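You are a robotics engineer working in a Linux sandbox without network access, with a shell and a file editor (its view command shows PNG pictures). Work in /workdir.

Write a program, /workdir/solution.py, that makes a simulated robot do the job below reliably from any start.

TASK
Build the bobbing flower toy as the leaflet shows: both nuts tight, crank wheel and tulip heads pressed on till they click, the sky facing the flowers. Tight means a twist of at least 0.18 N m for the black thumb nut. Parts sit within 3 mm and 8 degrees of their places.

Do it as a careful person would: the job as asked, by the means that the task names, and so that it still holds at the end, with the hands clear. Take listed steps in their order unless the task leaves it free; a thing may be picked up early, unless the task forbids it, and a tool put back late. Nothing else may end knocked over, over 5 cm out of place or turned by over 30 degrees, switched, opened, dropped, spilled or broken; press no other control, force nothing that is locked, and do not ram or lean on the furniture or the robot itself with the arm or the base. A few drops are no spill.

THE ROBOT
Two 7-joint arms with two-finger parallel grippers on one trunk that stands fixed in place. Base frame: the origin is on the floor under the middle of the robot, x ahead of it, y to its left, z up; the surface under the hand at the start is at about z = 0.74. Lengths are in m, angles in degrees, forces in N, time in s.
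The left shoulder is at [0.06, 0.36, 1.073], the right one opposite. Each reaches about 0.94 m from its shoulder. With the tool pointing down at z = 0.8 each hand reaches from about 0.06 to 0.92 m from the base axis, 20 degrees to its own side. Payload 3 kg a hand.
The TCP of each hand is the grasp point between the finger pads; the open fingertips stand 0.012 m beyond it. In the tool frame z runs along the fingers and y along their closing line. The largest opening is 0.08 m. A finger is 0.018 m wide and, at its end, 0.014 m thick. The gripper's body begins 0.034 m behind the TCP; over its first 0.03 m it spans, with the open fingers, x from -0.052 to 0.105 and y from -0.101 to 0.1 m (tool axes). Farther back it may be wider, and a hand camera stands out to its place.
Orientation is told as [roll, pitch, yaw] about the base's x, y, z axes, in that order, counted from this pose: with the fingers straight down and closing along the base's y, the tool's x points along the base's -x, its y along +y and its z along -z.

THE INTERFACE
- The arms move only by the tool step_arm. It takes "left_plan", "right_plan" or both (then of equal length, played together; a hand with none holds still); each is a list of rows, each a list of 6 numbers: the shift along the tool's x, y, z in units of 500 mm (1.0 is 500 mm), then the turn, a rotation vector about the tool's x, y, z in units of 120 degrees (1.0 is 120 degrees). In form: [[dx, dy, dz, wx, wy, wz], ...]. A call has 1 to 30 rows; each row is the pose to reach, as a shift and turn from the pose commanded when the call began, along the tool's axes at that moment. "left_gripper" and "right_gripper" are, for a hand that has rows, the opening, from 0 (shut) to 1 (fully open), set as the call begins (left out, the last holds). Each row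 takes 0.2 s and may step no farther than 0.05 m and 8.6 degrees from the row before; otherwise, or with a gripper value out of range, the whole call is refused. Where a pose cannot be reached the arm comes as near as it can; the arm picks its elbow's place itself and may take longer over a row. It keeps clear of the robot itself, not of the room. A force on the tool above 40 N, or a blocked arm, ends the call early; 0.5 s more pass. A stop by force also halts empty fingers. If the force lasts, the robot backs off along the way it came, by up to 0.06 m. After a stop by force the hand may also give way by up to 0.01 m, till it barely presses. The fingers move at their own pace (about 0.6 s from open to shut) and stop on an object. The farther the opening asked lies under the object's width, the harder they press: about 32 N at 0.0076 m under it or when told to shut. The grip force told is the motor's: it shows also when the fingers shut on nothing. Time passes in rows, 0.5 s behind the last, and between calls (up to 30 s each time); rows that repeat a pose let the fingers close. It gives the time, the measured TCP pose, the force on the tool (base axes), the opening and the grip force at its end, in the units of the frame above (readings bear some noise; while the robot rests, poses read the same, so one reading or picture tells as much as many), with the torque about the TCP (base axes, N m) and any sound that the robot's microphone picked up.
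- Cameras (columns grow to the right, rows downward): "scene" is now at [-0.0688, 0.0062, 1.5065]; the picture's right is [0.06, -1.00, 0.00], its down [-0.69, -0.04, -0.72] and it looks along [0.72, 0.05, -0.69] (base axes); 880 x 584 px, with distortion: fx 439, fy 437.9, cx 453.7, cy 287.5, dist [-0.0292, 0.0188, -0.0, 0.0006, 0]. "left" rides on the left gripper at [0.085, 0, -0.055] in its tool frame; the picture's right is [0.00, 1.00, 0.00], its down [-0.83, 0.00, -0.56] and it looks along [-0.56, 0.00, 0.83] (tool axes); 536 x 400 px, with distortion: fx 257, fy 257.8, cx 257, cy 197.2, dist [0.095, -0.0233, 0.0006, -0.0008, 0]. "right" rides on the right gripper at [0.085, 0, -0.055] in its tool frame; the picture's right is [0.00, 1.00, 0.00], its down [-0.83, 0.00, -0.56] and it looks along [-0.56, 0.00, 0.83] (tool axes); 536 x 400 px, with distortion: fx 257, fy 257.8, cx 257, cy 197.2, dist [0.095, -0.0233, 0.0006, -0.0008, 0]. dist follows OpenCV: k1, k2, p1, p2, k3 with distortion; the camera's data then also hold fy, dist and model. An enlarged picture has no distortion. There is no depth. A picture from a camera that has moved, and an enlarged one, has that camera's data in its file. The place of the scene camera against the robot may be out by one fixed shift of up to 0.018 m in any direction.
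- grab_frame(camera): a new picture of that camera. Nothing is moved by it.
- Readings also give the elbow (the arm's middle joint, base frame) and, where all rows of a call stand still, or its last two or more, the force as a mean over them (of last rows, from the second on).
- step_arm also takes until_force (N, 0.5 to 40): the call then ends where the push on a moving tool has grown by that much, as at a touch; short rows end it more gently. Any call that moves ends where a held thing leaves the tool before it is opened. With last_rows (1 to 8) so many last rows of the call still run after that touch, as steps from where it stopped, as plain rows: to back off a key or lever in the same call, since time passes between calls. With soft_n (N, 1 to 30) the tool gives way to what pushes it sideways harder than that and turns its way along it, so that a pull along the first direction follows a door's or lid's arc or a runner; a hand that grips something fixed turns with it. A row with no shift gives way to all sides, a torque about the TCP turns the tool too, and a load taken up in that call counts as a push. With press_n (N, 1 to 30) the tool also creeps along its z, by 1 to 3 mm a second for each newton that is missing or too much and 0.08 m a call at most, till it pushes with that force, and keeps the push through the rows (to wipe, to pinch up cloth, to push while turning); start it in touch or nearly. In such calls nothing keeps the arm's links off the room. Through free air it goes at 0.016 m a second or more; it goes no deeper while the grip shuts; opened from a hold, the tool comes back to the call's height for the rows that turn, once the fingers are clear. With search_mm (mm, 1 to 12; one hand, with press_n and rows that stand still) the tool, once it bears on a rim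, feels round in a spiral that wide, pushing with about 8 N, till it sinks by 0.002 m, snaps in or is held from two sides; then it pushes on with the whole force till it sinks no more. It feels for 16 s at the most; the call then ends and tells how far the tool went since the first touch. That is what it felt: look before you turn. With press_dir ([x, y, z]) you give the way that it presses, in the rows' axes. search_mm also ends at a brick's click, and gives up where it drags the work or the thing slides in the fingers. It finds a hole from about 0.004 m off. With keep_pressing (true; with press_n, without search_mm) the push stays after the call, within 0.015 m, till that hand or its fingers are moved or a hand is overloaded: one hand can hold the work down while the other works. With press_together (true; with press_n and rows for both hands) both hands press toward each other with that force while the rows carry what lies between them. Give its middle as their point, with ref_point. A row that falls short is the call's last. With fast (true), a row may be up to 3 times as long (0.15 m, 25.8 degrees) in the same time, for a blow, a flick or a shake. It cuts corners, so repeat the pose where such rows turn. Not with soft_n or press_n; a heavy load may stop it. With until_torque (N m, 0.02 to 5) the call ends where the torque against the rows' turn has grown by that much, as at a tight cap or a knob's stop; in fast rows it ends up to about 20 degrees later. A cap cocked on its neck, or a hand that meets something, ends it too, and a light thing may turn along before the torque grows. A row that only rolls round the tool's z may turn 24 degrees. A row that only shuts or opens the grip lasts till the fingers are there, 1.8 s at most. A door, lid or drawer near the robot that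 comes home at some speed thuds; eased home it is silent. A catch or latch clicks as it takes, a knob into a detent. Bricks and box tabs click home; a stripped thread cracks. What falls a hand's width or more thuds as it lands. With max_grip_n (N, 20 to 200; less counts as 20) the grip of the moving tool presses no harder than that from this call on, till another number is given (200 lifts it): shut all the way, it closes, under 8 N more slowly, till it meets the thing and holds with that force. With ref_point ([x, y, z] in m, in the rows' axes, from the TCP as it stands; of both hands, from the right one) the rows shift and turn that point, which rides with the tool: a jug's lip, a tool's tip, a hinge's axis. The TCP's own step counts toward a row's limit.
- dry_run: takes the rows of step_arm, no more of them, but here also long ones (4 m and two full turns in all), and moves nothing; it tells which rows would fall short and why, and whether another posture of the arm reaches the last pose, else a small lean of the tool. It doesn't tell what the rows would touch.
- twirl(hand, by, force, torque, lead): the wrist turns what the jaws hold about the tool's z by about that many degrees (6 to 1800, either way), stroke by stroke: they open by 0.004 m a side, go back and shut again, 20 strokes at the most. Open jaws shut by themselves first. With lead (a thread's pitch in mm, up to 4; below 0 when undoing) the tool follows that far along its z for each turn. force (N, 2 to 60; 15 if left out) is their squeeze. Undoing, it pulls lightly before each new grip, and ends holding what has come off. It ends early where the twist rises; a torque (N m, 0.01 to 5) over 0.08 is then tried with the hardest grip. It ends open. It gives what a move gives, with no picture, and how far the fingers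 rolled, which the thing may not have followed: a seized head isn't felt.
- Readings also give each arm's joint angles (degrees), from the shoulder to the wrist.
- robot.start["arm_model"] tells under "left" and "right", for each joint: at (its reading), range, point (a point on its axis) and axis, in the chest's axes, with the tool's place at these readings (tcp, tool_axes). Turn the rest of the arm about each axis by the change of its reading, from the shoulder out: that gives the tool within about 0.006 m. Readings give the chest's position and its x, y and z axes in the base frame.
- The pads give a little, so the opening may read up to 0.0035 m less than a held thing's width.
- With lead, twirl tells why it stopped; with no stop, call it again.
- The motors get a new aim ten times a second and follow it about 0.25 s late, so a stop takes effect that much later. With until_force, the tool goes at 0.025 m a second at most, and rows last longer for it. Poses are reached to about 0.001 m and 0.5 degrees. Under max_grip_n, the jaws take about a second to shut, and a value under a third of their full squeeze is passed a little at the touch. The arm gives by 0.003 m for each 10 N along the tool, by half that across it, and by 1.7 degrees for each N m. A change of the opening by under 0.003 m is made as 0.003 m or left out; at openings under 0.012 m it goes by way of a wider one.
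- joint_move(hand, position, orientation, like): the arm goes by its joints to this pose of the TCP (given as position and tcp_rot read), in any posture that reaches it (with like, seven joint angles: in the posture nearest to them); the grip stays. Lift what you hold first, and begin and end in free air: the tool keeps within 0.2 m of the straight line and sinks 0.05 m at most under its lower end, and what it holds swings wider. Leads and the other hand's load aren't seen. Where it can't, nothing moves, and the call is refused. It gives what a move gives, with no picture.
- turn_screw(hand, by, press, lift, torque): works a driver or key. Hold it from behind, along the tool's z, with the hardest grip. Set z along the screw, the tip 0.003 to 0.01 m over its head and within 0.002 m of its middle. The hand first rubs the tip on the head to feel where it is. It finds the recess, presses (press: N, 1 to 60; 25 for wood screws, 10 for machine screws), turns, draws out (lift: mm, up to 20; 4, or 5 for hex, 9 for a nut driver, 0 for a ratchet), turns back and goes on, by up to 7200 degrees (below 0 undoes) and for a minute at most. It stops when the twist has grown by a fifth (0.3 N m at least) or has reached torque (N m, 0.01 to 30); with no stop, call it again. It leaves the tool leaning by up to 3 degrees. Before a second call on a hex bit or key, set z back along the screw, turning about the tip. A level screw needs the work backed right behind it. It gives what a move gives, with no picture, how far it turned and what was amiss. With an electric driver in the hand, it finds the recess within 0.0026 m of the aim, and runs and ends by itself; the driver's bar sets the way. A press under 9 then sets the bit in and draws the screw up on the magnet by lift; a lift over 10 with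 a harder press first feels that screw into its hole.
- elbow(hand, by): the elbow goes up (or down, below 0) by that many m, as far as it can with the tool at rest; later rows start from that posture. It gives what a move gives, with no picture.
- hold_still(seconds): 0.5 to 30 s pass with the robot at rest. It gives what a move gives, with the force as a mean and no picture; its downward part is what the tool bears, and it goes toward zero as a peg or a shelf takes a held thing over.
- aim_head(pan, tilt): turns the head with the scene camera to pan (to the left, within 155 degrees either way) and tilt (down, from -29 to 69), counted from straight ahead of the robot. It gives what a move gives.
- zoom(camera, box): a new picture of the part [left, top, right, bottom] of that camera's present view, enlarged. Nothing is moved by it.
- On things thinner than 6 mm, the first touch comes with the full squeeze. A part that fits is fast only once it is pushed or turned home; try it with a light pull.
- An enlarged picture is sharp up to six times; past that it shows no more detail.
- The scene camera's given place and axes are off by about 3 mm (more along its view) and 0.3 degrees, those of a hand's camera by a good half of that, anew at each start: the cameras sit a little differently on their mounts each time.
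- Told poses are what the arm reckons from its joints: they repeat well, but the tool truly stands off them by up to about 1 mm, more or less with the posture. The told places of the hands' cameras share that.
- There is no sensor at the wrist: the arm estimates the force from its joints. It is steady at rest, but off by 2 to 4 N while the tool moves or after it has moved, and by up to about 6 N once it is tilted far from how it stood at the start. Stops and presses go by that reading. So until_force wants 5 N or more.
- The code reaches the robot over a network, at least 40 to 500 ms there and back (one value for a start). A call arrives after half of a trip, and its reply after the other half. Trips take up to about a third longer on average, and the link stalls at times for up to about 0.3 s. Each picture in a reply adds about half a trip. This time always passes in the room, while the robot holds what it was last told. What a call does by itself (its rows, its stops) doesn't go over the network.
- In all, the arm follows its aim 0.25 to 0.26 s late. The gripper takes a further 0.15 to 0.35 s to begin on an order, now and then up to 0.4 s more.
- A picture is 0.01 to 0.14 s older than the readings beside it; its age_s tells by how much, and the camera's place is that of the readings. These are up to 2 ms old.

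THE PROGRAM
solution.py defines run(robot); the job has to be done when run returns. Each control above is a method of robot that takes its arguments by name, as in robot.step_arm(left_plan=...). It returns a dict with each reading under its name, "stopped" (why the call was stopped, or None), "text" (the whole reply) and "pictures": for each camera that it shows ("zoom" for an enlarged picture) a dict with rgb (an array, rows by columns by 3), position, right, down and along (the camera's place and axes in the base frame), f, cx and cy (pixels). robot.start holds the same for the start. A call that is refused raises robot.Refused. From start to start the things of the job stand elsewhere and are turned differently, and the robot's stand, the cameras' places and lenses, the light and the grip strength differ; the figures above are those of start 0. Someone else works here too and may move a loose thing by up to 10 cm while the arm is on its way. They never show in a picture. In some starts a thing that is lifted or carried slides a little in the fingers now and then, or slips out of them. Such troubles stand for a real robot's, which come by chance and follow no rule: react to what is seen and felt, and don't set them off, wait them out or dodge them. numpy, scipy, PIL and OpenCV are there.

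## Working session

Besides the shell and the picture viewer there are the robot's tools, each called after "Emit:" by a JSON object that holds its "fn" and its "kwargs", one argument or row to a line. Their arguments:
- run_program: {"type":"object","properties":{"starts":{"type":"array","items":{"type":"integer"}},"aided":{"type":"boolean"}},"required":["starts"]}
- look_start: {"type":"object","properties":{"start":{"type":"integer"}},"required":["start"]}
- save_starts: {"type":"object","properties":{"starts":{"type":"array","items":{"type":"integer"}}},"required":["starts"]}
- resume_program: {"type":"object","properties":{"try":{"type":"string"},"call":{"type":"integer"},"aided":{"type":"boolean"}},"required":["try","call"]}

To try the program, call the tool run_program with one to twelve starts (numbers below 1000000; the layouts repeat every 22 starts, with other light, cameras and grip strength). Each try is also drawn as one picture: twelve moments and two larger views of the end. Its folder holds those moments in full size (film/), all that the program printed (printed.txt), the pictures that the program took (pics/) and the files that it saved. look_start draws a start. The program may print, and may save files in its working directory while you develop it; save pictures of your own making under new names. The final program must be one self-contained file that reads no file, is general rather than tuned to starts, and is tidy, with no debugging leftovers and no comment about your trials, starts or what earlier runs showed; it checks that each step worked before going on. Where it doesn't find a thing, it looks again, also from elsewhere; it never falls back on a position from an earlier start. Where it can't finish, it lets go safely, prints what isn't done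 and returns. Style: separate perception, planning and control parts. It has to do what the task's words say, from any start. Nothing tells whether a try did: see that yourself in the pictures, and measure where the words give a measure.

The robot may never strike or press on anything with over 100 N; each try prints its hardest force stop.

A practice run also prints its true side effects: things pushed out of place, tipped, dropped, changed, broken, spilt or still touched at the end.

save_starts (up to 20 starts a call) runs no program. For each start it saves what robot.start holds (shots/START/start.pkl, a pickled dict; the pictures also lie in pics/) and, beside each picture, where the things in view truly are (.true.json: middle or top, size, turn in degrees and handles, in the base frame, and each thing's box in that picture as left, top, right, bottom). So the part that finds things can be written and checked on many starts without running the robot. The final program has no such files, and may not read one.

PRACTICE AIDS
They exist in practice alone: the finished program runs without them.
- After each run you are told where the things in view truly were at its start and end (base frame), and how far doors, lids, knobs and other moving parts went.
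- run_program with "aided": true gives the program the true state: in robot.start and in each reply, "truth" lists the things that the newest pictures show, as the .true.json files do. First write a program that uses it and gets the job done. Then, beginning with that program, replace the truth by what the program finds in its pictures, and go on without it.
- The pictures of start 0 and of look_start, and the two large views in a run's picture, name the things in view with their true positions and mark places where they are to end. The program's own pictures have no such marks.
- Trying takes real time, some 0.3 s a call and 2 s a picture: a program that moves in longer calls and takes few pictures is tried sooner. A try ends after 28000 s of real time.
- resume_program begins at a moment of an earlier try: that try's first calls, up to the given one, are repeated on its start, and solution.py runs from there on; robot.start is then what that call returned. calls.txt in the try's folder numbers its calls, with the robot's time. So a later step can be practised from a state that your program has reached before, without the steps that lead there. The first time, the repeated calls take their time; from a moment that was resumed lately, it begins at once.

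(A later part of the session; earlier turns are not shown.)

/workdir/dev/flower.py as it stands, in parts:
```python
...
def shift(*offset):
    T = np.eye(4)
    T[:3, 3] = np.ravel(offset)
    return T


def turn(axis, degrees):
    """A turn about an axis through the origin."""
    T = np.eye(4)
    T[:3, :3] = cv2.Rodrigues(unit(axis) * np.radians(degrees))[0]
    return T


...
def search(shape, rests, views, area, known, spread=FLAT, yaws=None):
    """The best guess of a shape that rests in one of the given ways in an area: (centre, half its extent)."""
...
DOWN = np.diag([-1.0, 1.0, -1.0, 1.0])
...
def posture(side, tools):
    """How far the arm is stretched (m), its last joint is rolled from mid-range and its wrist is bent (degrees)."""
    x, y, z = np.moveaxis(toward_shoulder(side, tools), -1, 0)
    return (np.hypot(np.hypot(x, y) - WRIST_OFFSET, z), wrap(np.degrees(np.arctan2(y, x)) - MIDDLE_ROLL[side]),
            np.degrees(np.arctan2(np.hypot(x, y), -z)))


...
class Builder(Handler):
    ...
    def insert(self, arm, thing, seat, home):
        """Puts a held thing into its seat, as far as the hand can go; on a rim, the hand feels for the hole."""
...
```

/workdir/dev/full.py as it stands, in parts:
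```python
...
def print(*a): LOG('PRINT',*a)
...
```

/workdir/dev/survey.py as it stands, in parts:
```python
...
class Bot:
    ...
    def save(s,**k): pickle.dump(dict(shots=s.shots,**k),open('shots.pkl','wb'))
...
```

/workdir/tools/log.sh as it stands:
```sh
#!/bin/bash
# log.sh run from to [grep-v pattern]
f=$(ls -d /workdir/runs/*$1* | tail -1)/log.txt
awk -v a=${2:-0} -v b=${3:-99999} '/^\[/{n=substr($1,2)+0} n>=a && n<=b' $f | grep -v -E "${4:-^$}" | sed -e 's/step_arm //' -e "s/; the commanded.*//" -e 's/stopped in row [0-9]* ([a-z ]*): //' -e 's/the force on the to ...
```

View /workdir/pics/b.png

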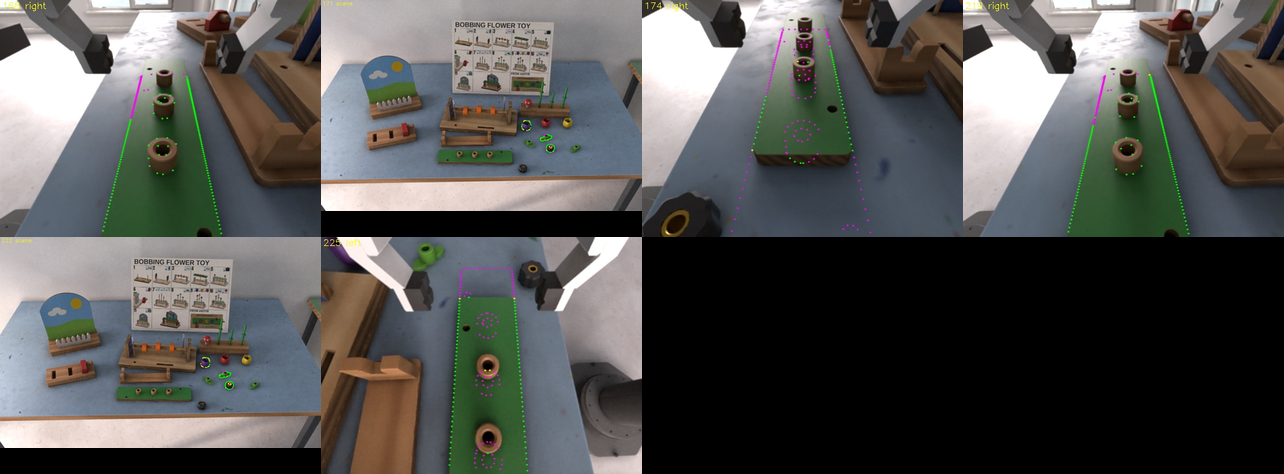

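View /workdir/pics/a.png

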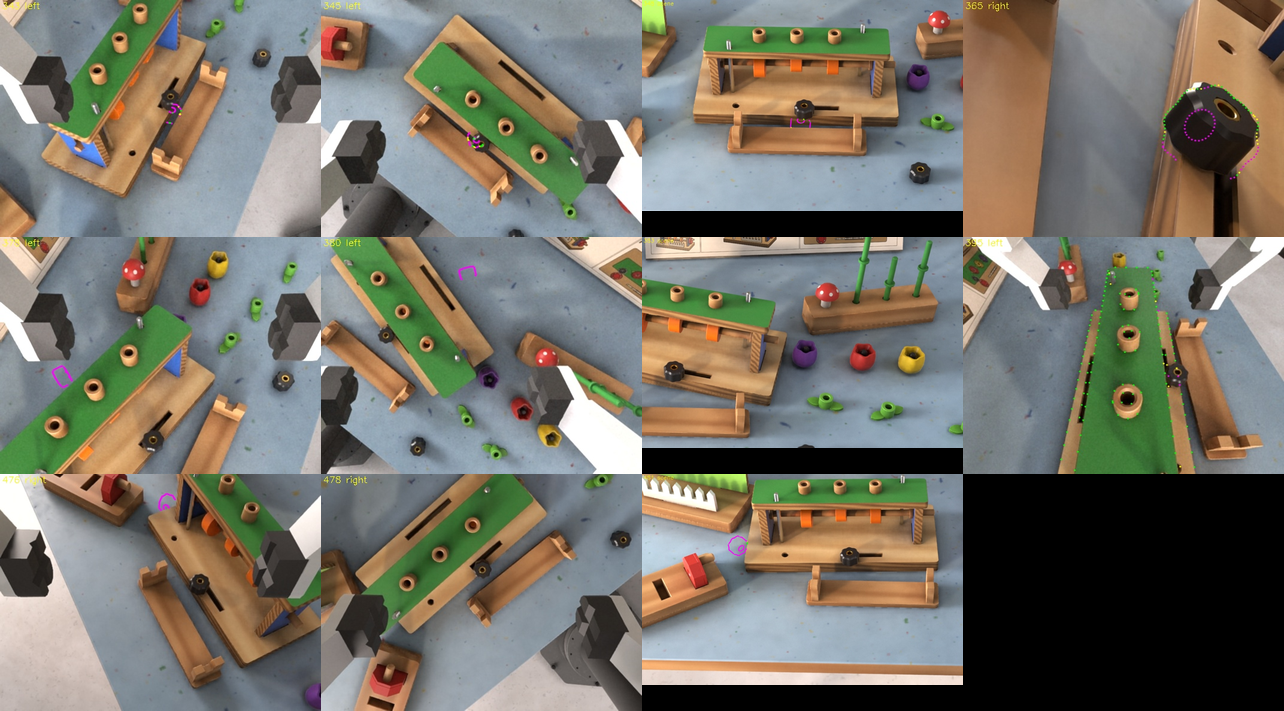

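```bash
cd /workdir && cat src/30_vision.py
```

```text
# ======================================================================================================
# Perception
# ======================================================================================================

class Palette:
    """Tells for each colour how likely it is to be each of the paints, after balancing on the table's colour."""

    BALANCED_CLOTH = np.array([82.0, 100.0, 116.0])
    # paint: (log red over green, log blue over green, log brightness over the table's), their spreads and, if rare, a weight
    SAMPLES = [
        (CLOTH, (-0.17, 0.125, -0.2), (0.05, 0.05, 0.55)),
        (WOOD, (0.22, -0.32, -0.35), (0.08, 0.075, 0.42)),
        (DARK, (-0.03, 0.03, -1.15), (0.08, 0.08, 0.36)),
        (DARK, (0.24, -0.33, -1.75), (0.13, 0.15, 0.4)),
        (DARK, (0.0, 0.0, -0.3), (0.06, 0.06, 0.4), 0.6),
        (GREEN, (-0.64, -0.6, -0.6), (0.11, 0.11, 0.45)),
        (LIME, (-0.51, -0.83, -0.45), (0.07, 0.15, 0.45)),
        (LIME, (-0.37, -0.72, -0.35), (0.06, 0.1, 0.45)),
        (BLUE, (-0.36, 0.57, -0.75), (0.2, 0.13, 0.5)),
        (ORANGE, (0.63, -0.89, -0.35), (0.1, 0.24, 0.45)),
        (RED, (0.95, -0.04, -0.6), (0.2, 0.1, 0.55)),
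        (YELLOW, (0.13, -1.25, -0.1), (0.07, 0.33, 0.4)),
        (PURPLE, (0.4, 0.75, -0.5), (0.12, 0.13, 0.45)),
        (WHITE, (-0.01, -0.01, 0.05), (0.055, 0.055, 0.42)),
        (AZURE, (-0.36, 0.22, 0.1), (0.06, 0.05, 0.4)),
    ]
    GLOSSY = (GREEN, LIME, ORANGE, RED, YELLOW, PURPLE)
    SHEENS = ((0.5, 0.2), (1.4, 0.1))   # how much white light may lie over a glossy paint, and how often

    def __init__(self, samples):
        """The samples are colours from around the table top, which is the commonest tint among them."""
        tints = self.features(samples)[:, :2]
        alike = np.linalg.norm(tints[:, None] - tints[None], axis=2) < 0.05
        cloth = self.cloth = np.median(samples[alike[alike.sum(axis=1).argmax()]], axis=0)
        levels = np.arange(64) * 4 + 1.5
        colours = np.stack(np.meshgrid(levels, levels, levels, indexing="ij"), axis=-1).reshape(-1, 3)
        features = self.features(colours * (self.BALANCED_CLOTH / cloth))
        odds = np.zeros((PLAIN + 1, len(colours)), np.float32)
        for paint, *sample in self.SAMPLES:
            for mean, spread, weight in self.variants(paint, *sample):
                far = (((features - mean) / spread) ** 2).sum(axis=1)
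                odds[paint] += weight * (1 + far / 10) ** -6.5 / np.prod(spread)
        self.table = odds / (odds.sum(axis=0) + 0.02)

    def variants(self, paint, mean, spread, weight=1):
        yield mean, spread, weight
        tint = np.exp([mean[0], 0, mean[1]])
        for sheen, weight in self.SHEENS * (paint in self.GLOSSY):
            r, g, b = np.log(tint / tint.mean() + sheen)
            yield (r - g, b - g, mean[2] - 0.1), (0.04 + abs(r - g) / 8, 0.04 + abs(b - g) / 8, 0.5), weight

    @staticmethod
    def features(rgb):
        r, g, b = np.log(rgb.T + 6.0)
        return np.column_stack([r - g, b - g, np.log(rgb.mean(axis=1) + 6.0) - np.log(106.0)])

    def chance(self, paint, rgb):
        level = np.clip(rgb, 0, 255).astype(np.int32) >> 2
        return self.table[paint, (level[..., 0] << 12) + (level[..., 1] << 6) + level[..., 2]]


class Camera:
    """A pinhole camera; its axes are the picture's right, its down and the way it looks."""

    def __init__(self, origin, axes, focal, middle, size):
        self.origin, self.axes, self.focal = np.array(origin, float), np.array(axes, float), float(focal)
        self.middle, self.size = np.array(middle, float), np.array(size)

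    def project(self, points):
        local = (points - self.origin) @ self.axes.T
        depth = np.maximum(local[..., 2], 1e-3)
        return local[..., :2] * (self.focal / depth[..., None]) + self.middle, depth

    def shows(self, pixels, margin=3):
        return np.all((pixels > margin) & (pixels < self.size - 1 - margin), axis=-1)

    def rays(self, pixels):
        """Directions through the pixels, scaled to unit depth."""
        flat = (np.asarray(pixels, float) - self.middle) / self.focal
        return flat @ self.axes[:2] + self.axes[2]

    def box_around(self, points):
        """The part of the picture to enlarge so that it shows these points."""
        pixels = np.clip(self.project(np.asarray(points))[0], 0, self.size)
        low, high = pixels.min(axis=0), pixels.max(axis=0)
        half = self.size / 2 * np.clip(((high - low + 8) / self.size).max(), 1 / 6, 0.99)
        middle = np.clip((low + high) / 2, half, self.size - half)
        return [int(round(edge)) for edge in (*(middle - half), *(middle + half))]


class View(Camera):
    """An enlarged picture, with how far its camera may be off (slack) and the hands as they stood in it."""

    def __init__(self, picture, name, camera, slack, hands, palette):
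        self.rgb = cv2.GaussianBlur(np.asarray(picture["rgb"], np.float32), (0, 0), 0.7)
        super().__init__(camera.origin, camera.axes, picture["f"], (picture["cx"], picture["cy"]), self.rgb.shape[1::-1])
        self.name, self.slack, self.hands, self.palette = name, slack, hands, palette
        self._chances = {}

    def colours(self, pixels):
        return cv2.remap(self.rgb, pixels.astype(np.float32), None, cv2.INTER_LINEAR, borderMode=cv2.BORDER_REPLICATE)

    def chances(self, paint):
        if paint not in self._chances:
            self._chances[paint] = self.palette.chance(paint, self.rgb)
        return self._chances[paint]


def cast(view, placed, pixels):
    """Depth, paint and owner of what each pixel would show of the placed shapes; -1 where it shows none."""
    depth, paint, owner = np.full(len(pixels), np.inf), np.full(len(pixels), -1), np.full(len(pixels), -1)
    rays = view.rays(pixels)
    for index, (shape, T) in enumerate(placed):
        eye, local = apply(inverse(T), view.origin), rays @ T[:3, :3]
        toward = shape.middle - eye
        along = unit(local) @ toward
        near = np.flatnonzero((toward @ toward - along ** 2 < shape.radius ** 2) & (along > -shape.radius))
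        faces = np.flatnonzero(((shape.centre - eye) * shape.normal).sum(axis=1) < -1e-9)
        if not len(near) or not len(faces):
            continue
        spokes = shape.quads[faces] - eye
        planes = np.cross(spokes, np.roll(spokes, -1, axis=1))
        inside = np.ones((len(near), len(faces)), bool)
        for k in range(4):
            inside &= local[near] @ planes[:, k].T <= 1e-15
        ray, face = np.nonzero(inside)
        ray, face = near[ray], faces[face]
        slope = np.minimum((local[ray] * shape.normal[face]).sum(axis=1), -1e-9)
        far = ((shape.centre[face] - eye) * shape.normal[face]).sum(axis=1) / slope
        far = far + shape.inlay[face] * 0.0015 / slope
        order = np.argsort(-far)
        order = order[far[order] < depth[ray[order]]]
        depth[ray[order]], paint[ray[order]], owner[ray[order]] = far[order], shape.paint[face[order]], index
    return depth, paint, owner


class Outline:
    """Points on the visible paint borders of a shape, with their normals in the picture pointing away from it."""

    def __init__(self, view, shape, T, others=(), count=160):
        eye = apply(inverse(T), view.origin)
        front = np.append(((shape.centre - eye) * shape.normal).sum(axis=1) < 0, False)[shape.sides]
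        paints = np.append(shape.paint, -1)[shape.sides]
        ends, depth = view.project(apply(T, shape.edges))
        border = (front[:, 0] != front[:, 1]) | (front[:, 0] & (paints[:, 0] != paints[:, 1]))
        length = np.linalg.norm(ends[:, 1] - ends[:, 0], axis=1) * (border & (depth.min(axis=1) > 0.01))
        total = np.cumsum(np.minimum(length, 3000))
        marks = np.arange(0.5, total[-1], 2.0)
        edge = np.searchsorted(total, marks)
        part = 1 - (total[edge] - marks) / np.minimum(length[edge], 3000)
        points = shape.edges[edge, 0] + (shape.edges[edge, 1] - shape.edges[edge, 0]) * part[:, None]
        pixels, depth = view.project(apply(T, points))
        chosen = np.flatnonzero(view.shows(pixels, 5))
        chosen = chosen[::1 + len(chosen) // (2 * count)]
        edge, part, points, pixels, depth = (a[chosen] for a in (edge, part, points, pixels, depth))
        normal = unit(ends[edge, 1] - ends[edge, 0]) @ [[0, 1], [-1, 0]]
        probes = np.vstack([pixels - 0.4 * normal, pixels + 0.4 * normal])
        far, paint, owner = (a.reshape(2, -1) for a in cast(view, [(shape, T), *others], probes))
        inner = np.argmin(np.where(owner == 0, far, np.inf), axis=0)
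        each = np.arange(len(edge))
        own, other = paint[inner, each], paint[1 - inner, each]
        good = (owner[inner, each] == 0) & (own != other) & (own != PLAIN) & (far.min(axis=0) > depth - 0.004)
        good &= np.where(owner[1 - inner, each] == 0, other != PLAIN, far[1 - inner, each] > depth - 0.001)
        self.edge, self.part, self.points = edge[good], part[good], points[good]
        self.pixels, self.depth = pixels[good], depth[good]
        self.normal = (normal * (1 - 2 * inner)[:, None])[good]
        self.own, self.other = own[good], np.where(other == PLAIN, -1, other)[good]

    def match(self, view, reach):
        """How far along its normal each point's border lies in the picture, and how plain the evidence is."""
        if not len(self.points):
            return np.zeros(0), np.zeros(0)
        grain = np.median(self.depth) / view.focal
        stride = max(1.0, 0.0002 / grain)
        deep, span = int(np.clip(0.0013 / grain / stride, 3, 6)), int(np.clip(reach / grain / stride, 2, 60))
        offsets = np.arange(-span, span + 1)
        probes = stride * np.arange(-span - deep, span + deep + 1)
        rgb = view.colours(self.pixels[:, None] + probes[None, :, None] * self.normal[:, None])

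        def beside(values, k):
            return values[:, deep + k:deep + k + len(offsets)]

        def fading(paint, way):
            """How much less of a paint lies that way; glossy things show their paint only some way in."""
            chance = view.palette.chance(paint[:, None], rgb)
            far, near, beyond = ((beside(chance, way * k) + beside(chance, way * (k + 1))) / 2 for k in (-deep, -3, 2))
            return np.maximum(near, 0.7 * far) - beyond

        leaving = fading(self.own, 1)
        evidence = np.clip(np.where(self.other[:, None] < 0, leaving, 0.6 * leaving + 0.4 * fading(self.other, -1)), 0, 1)
        root = np.sqrt(rgb + 4)
        before, here, after = (np.linalg.norm(beside(root, k + 1) - beside(root, k - 1), axis=2) for k in (-1, 0, 1))
        peak = (here >= before) & (here >= after)
        score = peak * evidence * np.sqrt(here) * np.exp(-(offsets / (span + 1.0)) ** 2)
        best = (np.arange(len(score)), score.argmax(axis=1))
        fine = (after[best] - before[best]) / np.maximum(2 * (2 * here[best] - before[best] - after[best]), 1e-6)
        strength = peak[best] * np.clip(evidence[best] * 2, 0, 1) * np.clip(here[best] / 0.4, 0, 1)
        return stride * (offsets[best[1]] + np.clip(fine, -0.5, 0.5)), strength


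class Guess:
    """A shape's pose as far as it is known: it may be off by these spreads (mm, degrees) in the given frame."""

    def __init__(self, shape, pose, frame, spread):
        self.shape, self.first, self.frame = shape, pose, frame
        self.spread = np.maximum(spread, 1e-3) * np.array([MM] * 3 + [np.pi / 180] * 3)
        self.change = np.zeros(6)
        self.support, self.points, self.camera_shifts = 0, 0, {}

    @property
    def pose(self):
        return self.frame @ twist(self.change) @ inverse(self.frame) @ self.first


OUTLINE_BIAS = 0.0002   # by about so much an outline as a whole may look wider or narrower than it is


def fit(guesses, views, others=(), reach=0.004):
    """Moves the guesses till their outlines lie on the borders in the views; each camera may shift by its slack.

    Each guess gets the cameras' shifts and its support: the share of its outline that was found, as a geometric mean
    over the views."""
    cameras = sorted({view.name for view in views})
    slots = {camera: 6 * len(guesses) + 3 * k for k, camera in enumerate(cameras)}
    slack = {view.name: view.slack for view in views}
    spread = np.concatenate([guess.spread for guess in guesses] + [[slack[camera]] * 3 for camera in cameras])
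    state = np.concatenate([guess.change for guess in guesses] + [np.zeros(3 * len(cameras))])
    origins = [view.origin for view in views]

    def take(state):
        for k, guess in enumerate(guesses):
            guess.change = state[6 * k:6 * k + 6]
        for view, origin in zip(views, origins):
            view.origin = origin + state[slots[view.name]:][:3]

    def sight(reach):
        found = []
        for (k, guess), view in itertools.product(enumerate(guesses), views):
            rest = [(g.shape, g.pose) for g in guesses if g is not guess] + list(others) + view.hands
            outline = Outline(view, guess.shape, guess.pose, rest)
            offset, strength = outline.match(view, reach)
            if len(offset):
                found.append((k, view, outline, outline.pixels + offset[:, None] * outline.normal, strength))
        return found

    def misfit(k, view, outline, targets):
        """Distances (m) of the outline's points from their borders, their noise, and their derivatives."""
        guess = guesses[k]
        points = apply(guess.pose, outline.points)
        pixels, depth = view.project(points)
        across = outline.normal @ view.axes[:2]
        across -= np.outer(((pixels - view.middle) * outline.normal).sum(axis=1) / view.focal, view.axes[2])
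        levers = points - apply(guess.frame, guess.change[:3])
        rates = np.zeros((len(points), len(state)))
        rates[:, 6 * k:6 * k + 3] = across @ guess.frame[:3, :3]
        rates[:, 6 * k + 3:6 * k + 6] = np.cross(levers, across) @ guess.frame[:3, :3]
        rates[:, slots[view.name]:slots[view.name] + 3] = -across
        errors = ((pixels - targets) * outline.normal).sum(axis=1) * depth / view.focal
        return errors, np.hypot(0.5 * depth / view.focal, 0.00015), rates

    ladder = [reach]
    while ladder[-1] > 0.0012:
        ladder.append(ladder[-1] * 0.6)
    for rung in [reach] + ladder + [0.0008]:
        found = sight(rung)
        for narrowing in (0.6, 0.35, 0.2, 0.2):
            normal, pull = np.diag(spread ** -2.0), -state / spread ** 2
            for k, view, outline, targets, strength in found:
                errors, noise, rates = misfit(k, view, outline, targets)
                width = np.maximum(rung * narrowing, 1.5 * noise)
                weights = strength / (1 + (errors / width) ** 2) ** 2 / np.maximum(noise, width / 3) ** 2
                weights *= min(1.0, 50 / len(errors))
                common = weights / (weights.sum() + OUTLINE_BIAS ** -2)
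                normal += rates.T @ ((rates - common @ rates) * weights[:, None])
                pull -= rates.T @ ((errors - common @ errors) * weights)
            state = state + np.linalg.solve(normal, pull)
            take(state)
    tally = np.zeros((len(guesses), 3))
    for k, view, outline, targets, strength in found:
        errors, noise, _ = misfit(k, view, outline, targets)
        say, share = min(len(errors), 40), ((np.abs(errors) < 3 * noise) & (strength > 0.4)).mean()
        tally[k] += say * np.log(max(share, 0.08)), say, len(errors)
    for guess, (logs, say, count) in zip(guesses, tally):
        guess.support, guess.points = np.exp(logs / max(say, 1)) * min(say / 20, 1), int(count)
        guess.camera_shifts = {camera: state[slot:slot + 3] for camera, slot in slots.items()}
    for view, origin in zip(views, origins):
        view.origin = origin


def paint_map(view, paint, known, blur):
    """How much of a paint shows around each pixel, that of the known things aside."""
    free = np.ones(view.rgb.shape[:2], np.uint8)
    for other, T in known:
        pixels, depth = view.project(apply(T, other.quads[other.paint == paint]))
        for quad in pixels[depth.min(axis=1) > 0.01].round().astype(np.int32):
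            cv2.fillConvexPoly(free, quad, 0)
    return cv2.GaussianBlur(view.chances(paint) * cv2.erode(free, None), (0, 0), max(blur, 0.6))


def patches(views, paint, points, known, size):
    """The middles of patches of a paint, about that large, that two of the views show at the same of these points."""
    votes = []
    for view in views:
        pixels, depth = view.project(points)
        column, row = np.clip(pixels, 0, view.size - 1).astype(int).T
        votes.append(paint_map(view, paint, known, 0.003 * view.focal / np.median(depth))[row, column] * view.shows(pixels))
    votes = np.sort(votes, axis=0)
    votes = np.sqrt(votes[-1] * votes[-2]) + 0.5 * votes[:-2].sum(axis=0)
    while votes.max() > 0.2:
        near = np.linalg.norm(points - points[votes.argmax()], axis=1) < size
        yield np.average(points, axis=0, weights=votes * near * (votes > 0.5 * votes.max()))
        votes[near] = 0


def scan(view, shape, poses, offsets, blur, known=(), keep=4):
    """The likeliest distinct placements among the poses shifted by the offsets; known things are blanked out."""
    spread = blur * view.focal / np.median(view.project(apply(poses[0], shape.middle) + offsets)[1])
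    maps = np.zeros((PLAIN + 1, *view.rgb.shape[:2]), np.float32)
    for paint in np.unique(shape.paint):
        maps[paint] = paint_map(view, paint, known, 0.5 * spread)
    outlines = [(T, Outline(view, shape, T, count=70)) for T in poses]
    outlines = [(T, outline) for T, outline in outlines if len(outline.points) >= 12]
    if outlines and len(offsets) > 1000:
        chief = np.bincount(np.concatenate([outline.own for _, outline in outlines])).argmax()
        middle = np.vstack([apply(T, outline.points[outline.own == chief]) for T, outline in outlines]).mean(axis=0)
        side = 1 + int(shape.radius / blur * spread)
        pixels = view.project(middle + offsets)[0]
        column, row = np.clip(pixels, 0, view.size - 1).astype(int).T
        presence = cv2.blur(maps[chief], (side, side))[row, column] * view.shows(pixels, -side / 2)
        offsets = offsets[presence >= 0.25 * presence.max()]

    def scores(outline, T, offsets, which):
        pixels = view.project(apply(T, outline.points[which]) + offsets[:, None])[0]
        total = 0
        for side in (1, -1):
            probe = pixels - side * max(spread, 1.5) * outline.normal[which]
            column, row = np.moveaxis(np.clip(probe + 0.5, 0, view.size - 1).astype(int), -1, 0)
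            total = total + side * maps[outline.own[which], row, column] * view.shows(pixels)
        return total.mean(axis=1)

    found = []
    for T, outline in outlines:
        rough = scores(outline, T, offsets, slice(None, None, 1 + len(outline.points) // 16))
        likely = offsets[np.argsort(-rough)[:400]]
        fine = scores(outline, T, likely, slice(None))
        found += [(fine[k], shift(likely[k]) @ T) for k in np.argsort(-fine)[:40]]
    best = []
    for score, T in sorted(found, key=lambda item: -item[0]):
        corners = apply(T, shape.corners)
        if all(np.linalg.norm(corners[:, None] - apply(B, shape.corners), axis=2).min(axis=1).max()
               > max(4 * blur, 0.5 * shape.radius * (shape.radius < 0.04)) for _, B in best):
            best.append((score, T))
            if len(best) == keep:
                break
    return best
```

```bash
cd /workdir && cat tools/replay.py dev/full.py dev/res.py; ls runs/049_start1/pics | head -8; sed -n '/def nut_shape/,/^def /p;/^class Shape/,/^def /p' src/20_shapes.py
```

```text
"offline replay of recorded perception steps"
import sys,glob,json,os
os.makedirs('/tmp/off',exist_ok=True); os.chdir('/tmp/off')
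exec(open('/workdir/dev/flower.py').read()+open('/workdir/dev/dbg.py').read())
D.record=False; VERB=[True]
def LOG(*a):
    if VERB[0]: print(*a)
def rundir(run): return sorted(glob.glob(f'/workdir/runs/*{run}*'))[-1]
def records(run):
    out=[]
    with open(rundir(run)+'/rec.pkl','rb') as fh:
        while True:
            try: out.append(pickle.load(fh))
            except EOFError: return out
class Fake:
    start=None
    class Refused(Exception): pass
    def __init__(s,run,pic): s.files=sorted(glob.glob(rundir(run)+'/pics/*_zoom.png'),key=lambda f:int(os.path.basename(f).split('_')[0])); s.k=pic+int(os.environ.get('OFF',0))
    def zoom(s,camera,box):
        f=s.files[s.k]; s.k+=1; d=json.load(open(f[:-3]+'json')); d['rgb']=cv2.imread(f)[...,::-1].copy()
        return dict(pictures=dict(zoom=d),text='')
def setup(run,r):
    b=restore(Fake(run,r['pic']),r['state'])
    def dec(k,x):
        if k=='seat': s=Seat.__new__(Seat); vars(s).update(x); s.host=b.world.things[x['host']]; return s
        return b.world.things[x] if k=='thing' else b.arms[x] if k=='arm' else x
    return b,[dec(*x) for x in r['args']]
def replay(run,r):
    b,a=setup(run,r)
    try: res=getattr(b,r['name'])(*a); err=None
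    except Mishap as e: err=str(e)
    flush(); D.fits=[]
    return b,a,err
def show(ns,cols=3,scale=.8):
    sys.path.insert(0,'/workdir/tools'); from mont import mont; from PIL import Image
    mont([Image.open(f'/tmp/off/ov/{n:04d}.jpg').convert('RGB') for n in ns if os.path.exists(f'/tmp/off/ov/{n:04d}.jpg')],'/workdir/pics/a.png',cols,scale)
if __name__=='__main__':
    run=sys.argv[1]; R=records(run); lo,hi=int(sys.argv[2]),int(sys.argv[3]); os.system('rm -f /tmp/off/ov/*')
    for r in R:
        if lo<=r['n']<=hi: print('##',r['n'],r['name']); print('   =>',replay(run,r)[2])
    show(range(lo,hi+6),*(map(eval,sys.argv[4:6])))
import traceback
_install=Builder.install
def install(s,thing,seat):
    _install(s,thing,seat); D.done=getattr(D,'done',0)+1; checkpoint(s,f'i{D.done}')
Builder.install=install
_print=print
def print(*a): LOG('PRINT',*a)
def run(robot):
    b=Builder(robot)
    try: left=b.build()
    except Exception: LOG(traceback.format_exc()); left=['CRASH']
    flush(); LOG('END',left); _print(left,D.n,'calls',round(time.time()-D.t0),'s real',b.rig.readings['time'],'s robot')
# resume hook (after full): finds the checkpoint that matches robot.start
import glob
def matching(robot):
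    st=robot.start
    for f in sorted(glob.glob('/workdir/runs/*/cp_*.pkl'),reverse=True):
        if int(f.split('/')[-2][:3])<42: continue
        r=pickle.load(open(f,'rb'))['readings']
        if 'time' in st and abs(r['time']-st['time'])<.3 and all(norm(np.subtract(r[k],st[k]))<.001 for k in('left_position','right_position')): return f
    return FALLBACK
FALLBACK=None; LAST=99
def run(robot):
    global leaflet_steps
    f=matching(robot); b=restore(robot,f); D.done=done=int(f.split('cp_i')[1][:-4]); LOG('RESUME',f)
    S=list(leaflet_steps(b.world))[done:LAST]; leaflet_steps=lambda w:S; b.prepare=lambda:None
    try: left=b.build()
    except Exception: LOG(traceback.format_exc()); left=['CRASH']
    flush(); LOG('END',left); _print(left,D.n,'calls',round(time.time()-D.t0),'s real',b.rig.readings['time'],'s robot')
000_left.json
000_left.png
000_right.json
000_right.png
000_scene.json
000_scene.png
002_zoom.json
002_zoom.png
class Shape:
    """Several lofts as one rigid thing: faces and edges to look for, boxes and points to keep clear of."""

    def __init__(self, *lofts):
        self.lofts = lofts
        firsts = np.cumsum([0] + [len(loft.quads) for loft in lofts])
        self.quads = np.vstack([loft.quads for loft in lofts])
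        self.paint = np.concatenate([loft.paint for loft in lofts])
        self.inlay = np.concatenate([np.full(len(loft.quads), loft.inlay) for loft in lofts])
        across = np.cross(self.quads[:, 2] - self.quads[:, 0], self.quads[:, 3] - self.quads[:, 1])
        self.normal, self.areas = unit(across), np.linalg.norm(across, axis=1) / 2
        self.centre = self.quads.mean(axis=1)
        self.edges = np.vstack([loft.edges for loft in lofts])
        self.sides = np.vstack([np.where(loft.sides < 0, -1, loft.sides + first)
                                for loft, first in zip(lofts, firsts)])
        solid = [loft.quads.reshape(-1, 3) for loft in lofts if not loft.inlay]
        self.boxes = np.array([[points.min(axis=0), points.max(axis=0)] for points in solid])
        self.corners = grid(*zip(self.boxes[:, 0].min(axis=0), self.boxes[:, 1].max(axis=0)))
        self.middle = self.corners.mean(axis=0)
        self.radius = norm(self.corners[0] - self.middle)
        self._cloud = None

    @property
    def cloud(self):
        """Points on the surface, about 3 mm apart."""
        if self._cloud is None:
            patches = []
            for a, b, c, d in self.quads[~self.inlay]:
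                s = np.linspace(0, 1, 2 + int(max(norm(b - a), norm(c - d)) / 0.003))[:, None, None]
                t = np.linspace(0, 1, 2 + int(max(norm(d - a), norm(c - b)) / 0.003))[None, :, None]
                patches.append(((a + (b - a) * s) * (1 - t) + (d + (c - d) * s) * t).reshape(-1, 3))
            points = np.vstack(patches)
            outermost_first = points[np.argsort(-np.linalg.norm(points - self.middle, axis=1))]
            kept = np.unique(np.round(outermost_first / 0.003).astype(int), axis=0, return_index=True)[1]
            self._cloud = outermost_first[kept]
        return self._cloud


def joined(placed):
def nut_shape():
    return Shape(lobed([(3.3, 0, 0), (4.9, 0, 0), (11.5, 0.7, 0), (13.1, 0.7, 1.5), (13.1, 0.7, 14.5), (11.5, 0.7, 16),
                        (4.9, 0, 16), (3.3, 0, 16), (3.3, 0, 0)], [WOOD] + [DARK] * 5 + [WOOD, PLAIN], 8))


def crank_shape():
```

```bash
cd /workdir && cat src/10_geometry.py | sed -n 1,111p | grep -E "^def |^[A-Z_]+ ?=|^import|^from" ; W=200 tools/log.sh 049_start3 401 426 "joint_move|fit" | head -40; cat > /tmp/j6.py <<'E'
import sys,re,glob; sys.path.insert(0,'/workdir/dev')
from flower import *
R=[]
for f in glob.glob('/workdir/runs/04[589]*/log.txt'):
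    for l in open(f):
        m=re.search(r"step_arm (left|right) .*?\[\s*([-\d.]+)\s+([-\d.]+)\s+([-\d.]+)\s*\] yaw (-?\d+) lean (\d+)>(-?\d+).*'J', \[(.*?)\]",l)
        if m:
            p=np.array([float(m[i]) for i in(2,3,4)])/1000; yaw,lean,hd=[float(m[i]) for i in(5,6,7)]
            T=shift(p)@turn(Z,hd)@turn(Y,-lean)@turn(Z,yaw-hd)@DOWN; J=[int(x) for x in m[8].split(',')]
            R.append([*posture(m[1],T),*J,lean])
R=np.array(R,float); np.save('/tmp/j.npy',R)
st,roll,bend=R[:,:3].T; J=R[:,3:10]
est=bend-np.degrees(np.arccos(np.clip((st**2+.393**2-.327**2)/(2*st*.393),-1,1)))
print(len(R),'j6 range',J[:,5].min(),J[:,5].max())
for lo in range(-40,90,10):
    k=(est>=lo)&(est<lo+10)
    if k.any(): print(lo,k.sum(),'j6',np.percentile(J[k,5],[5,50,95]),'|j3|>70:',(abs(J[k,2])>70).mean().round(2),'|j5|>70',(abs(J[k,4])>70).mean().round(2))
E
python /tmp/j6.py
```

```text
import copy
import functools
import itertools
import cv2
import numpy as np
from scipy.spatial import cKDTree
from scipy.spatial.transform import Rotation
MM = 0.001
TABLE = 0.74
def unit(v):
def norm(v):
def wrap(angle):
def angle_between(a, b):
def heading(v):
def shift(*offset):
def turn(axis, degrees):
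def turn_about(point, rotation):
def turn_onto(a, b):
def turn_vector(T):
def twist(six):
def inverse(T):
def between(a, b, share):
def apply(T, points):
def at(T):
def at_mm(x, y, z):
def grid(*axes):
def steps(low, high, step):
[401] find_anyhow nut [0.6 0.02] True [559.8 20.1 748.6] (z-axis, array([0.01, 0.01, 1. ])) 0s
[401] slide cradle
[401] slide base
[401] grips_on base
[401] -> grips_on 
 pick right [ 807.6 -133.2 841.9] yaw 82 lean 15>82 open 78 back [ -2. -14. 53.] cost 0.0 in-part [118. -0. 102.]
 place right [723.8 -87.8 842. ] yaw 87 lean 15>87 open 78 back [ -1. -14. 53.] cost 0.0 in-part [118. 0. 102.] 0.4s
[402] right 20 {right_gripper: 0.971} [ 746.5 -209.6 999.1] yaw 73 lean 13>84 F [ 1.6 -0.5 -0.8] o 77.9 (J, [10, 29, 0, 90, 14, 59, -70]) 
[403] right 11 {} [ 805.8 -147.4 895.1] yaw 82 lean 15>81 F [ 3.4 -1.3 0.4] o 77.9 
[405] right 1 {} [ 805. -145.2 886.2] yaw 82 lean 15>83 F [ 1.2 -0.7 0.1] o 77.9 
[406] right 7 {until_force: 8} [ 805.9 -133.4 841.6] yaw 82 lean 15>83 F [ 0.1 -1.9 2.2] o 77.9 
[408] right 4 {until_force: 8} [ 805.9 -134.3 843. ] yaw 82 lean 15>81 F [ 2.1 -0.8 2.3] o 77.9 
[409] right 1 {right_gripper: 0.0} [ 805.7 -134.2 843. ] yaw 82 lean 15>81 F [ 2.2 -0.2 1.7] o 55.8 
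[410] right 29 {} [725.3 -88.4 842.8] yaw 86 lean 15>85 F [ 8.4 -1.1 1.6] o 55.8 (J, [16, 43, 6, 91, 15, 40, -78]) 
[410] withdraw right
[411] right 1 {right_gripper: 0.971} [724.1 -87.3 842.1] yaw 87 lean 15>85 F [3.9 0.4 2.4] o 77.9 
[412] right 10 {} [ 724.1 -101.6 895.5] yaw 87 lean 15>85 F [ 1.1 -0.2 -1.2] o 77.9 
[413] install nut
[413] plan nut
[413] -> plan 
 pick left [559.9 20.2 756.6] yaw -139 lean 1>-140 open 48 back [ 1. 1. 55.] cost 0.0 in-part [ 0. 0. 16.]
 place left [720.6 123.3 860.1] yaw -109 lean 0>-68 open 48 back [-0. 0. 55.] cost 1.0 in-part [ 0. -0. 16.] 1.6s
[413] take nut
[414] right 22 {right_gripper: 1.0} [ 451.5 -480.7 999.2] yaw 35 lean 3>89 F [2.8 1.2 1.4] o 77.9 (J, [-5, -18, -13, 149, -2, 49, -51]) 
[415] right 8 {} [ 399.9 -548.9 1000.5] yaw 25 lean 0>-84 F [ 2.8 -0.1 0.8] o 77.9 
[416] left 20 {left_gripper: 0.606} [544.2 76.5 999.3] yaw -127 lean 1>-172 F [-1.6 0.4 -2.1] o 47.9 (J, [17, 7, 14, 120, -2, 53, -96]) 
[417] left 13 {} [561.2 20.1 811.9] yaw -139 lean 1>-124 F [ 1. -0.6 -0.4] o 47.9 
[419] left 1 {} [559.7 20.6 800.4] yaw -139 lean 1>-146 F [-0.9 1.1 -0.9] o 47.9 
[420] left 7 {until_force: 8} [559.7 19.7 756.1] yaw -139 lean 1>-153 F [-0.2 -0.8 -0.9] o 47.9 
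[422] left 1 {left_gripper: 0.0} [559.7 19.7 756.1] yaw -139 lean 1>-147 F [-0.3 -0.7 -1. ] o 25.5 
[423] left 3 {} [559.2 19.9 770.7] yaw -139 lean 1>-153 F [ 0. -1.7 -0.7] o 25.5 
[423] carry
[424] left 16 {} [559.3 19.9 816.7] yaw -139 lean 1>-153 F [ 0.9 0.1 -1.6] o 0.0 (J, [20, 33, 14, 114, -12, 35, -98]) STOP the held thing left the tool
[424] !! carry the nut slipped out of the fingers
[424] !! install the nut slipped out of the fingers
[424] PRINT Trouble: the nut slipped out of the fingers.
[424] recover
[424] survey
[425] left 24 {left_gripper: 1.0} [433.3 439. 999.8] yaw -49 lean 0>-75 F [ 0.6 0. -1.7] o 79.9 (J, [-10, -24, -2, 154, 0, 49, -60]) 
[426] left 9 {} [ 400.7 549.5 1000.2] yaw -25 lean 0>173 F [ 0.1 -0.9 1.3] o 79.9 
2198 j6 range -33.0 92.0
-20 2 j6 [-32.9 -32.  -31.1] |j3|>70: 0.0 |j5|>70 0.0
-10 3 j6 [-29.9 -29.  -25.4] |j3|>70: 0.0 |j5|>70 0.0
0 22 j6 [-21.9    5.    33.95] |j3|>70: 0.18 |j5|>70 0.73
10 26 j6 [-5.75  2.   42.5 ] |j3|>70: 0.0 |j5|>70 0.35
20 36 j6 [ 7.  13.5 33.5] |j3|>70: 0.03 |j5|>70 0.08
30 71 j6 [18. 25. 36.] |j3|>70: 0.03 |j5|>70 0.01
40 161 j6 [29. 35. 46.] |j3|>70: 0.05 |j5|>70 0.0
50 897 j6 [42. 49. 53.] |j3|>70: 0.01 |j5|>70 0.01
60 438 j6 [50.   55.   62.15] |j3|>70: 0.0 |j5|>70 0.0
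70 321 j6 [60. 66. 74.] |j3|>70: 0.0 |j5|>70 0.0
80 203 j6 [72. 77. 86.] |j3|>70: 0.0 |j5|>70 0.0
```

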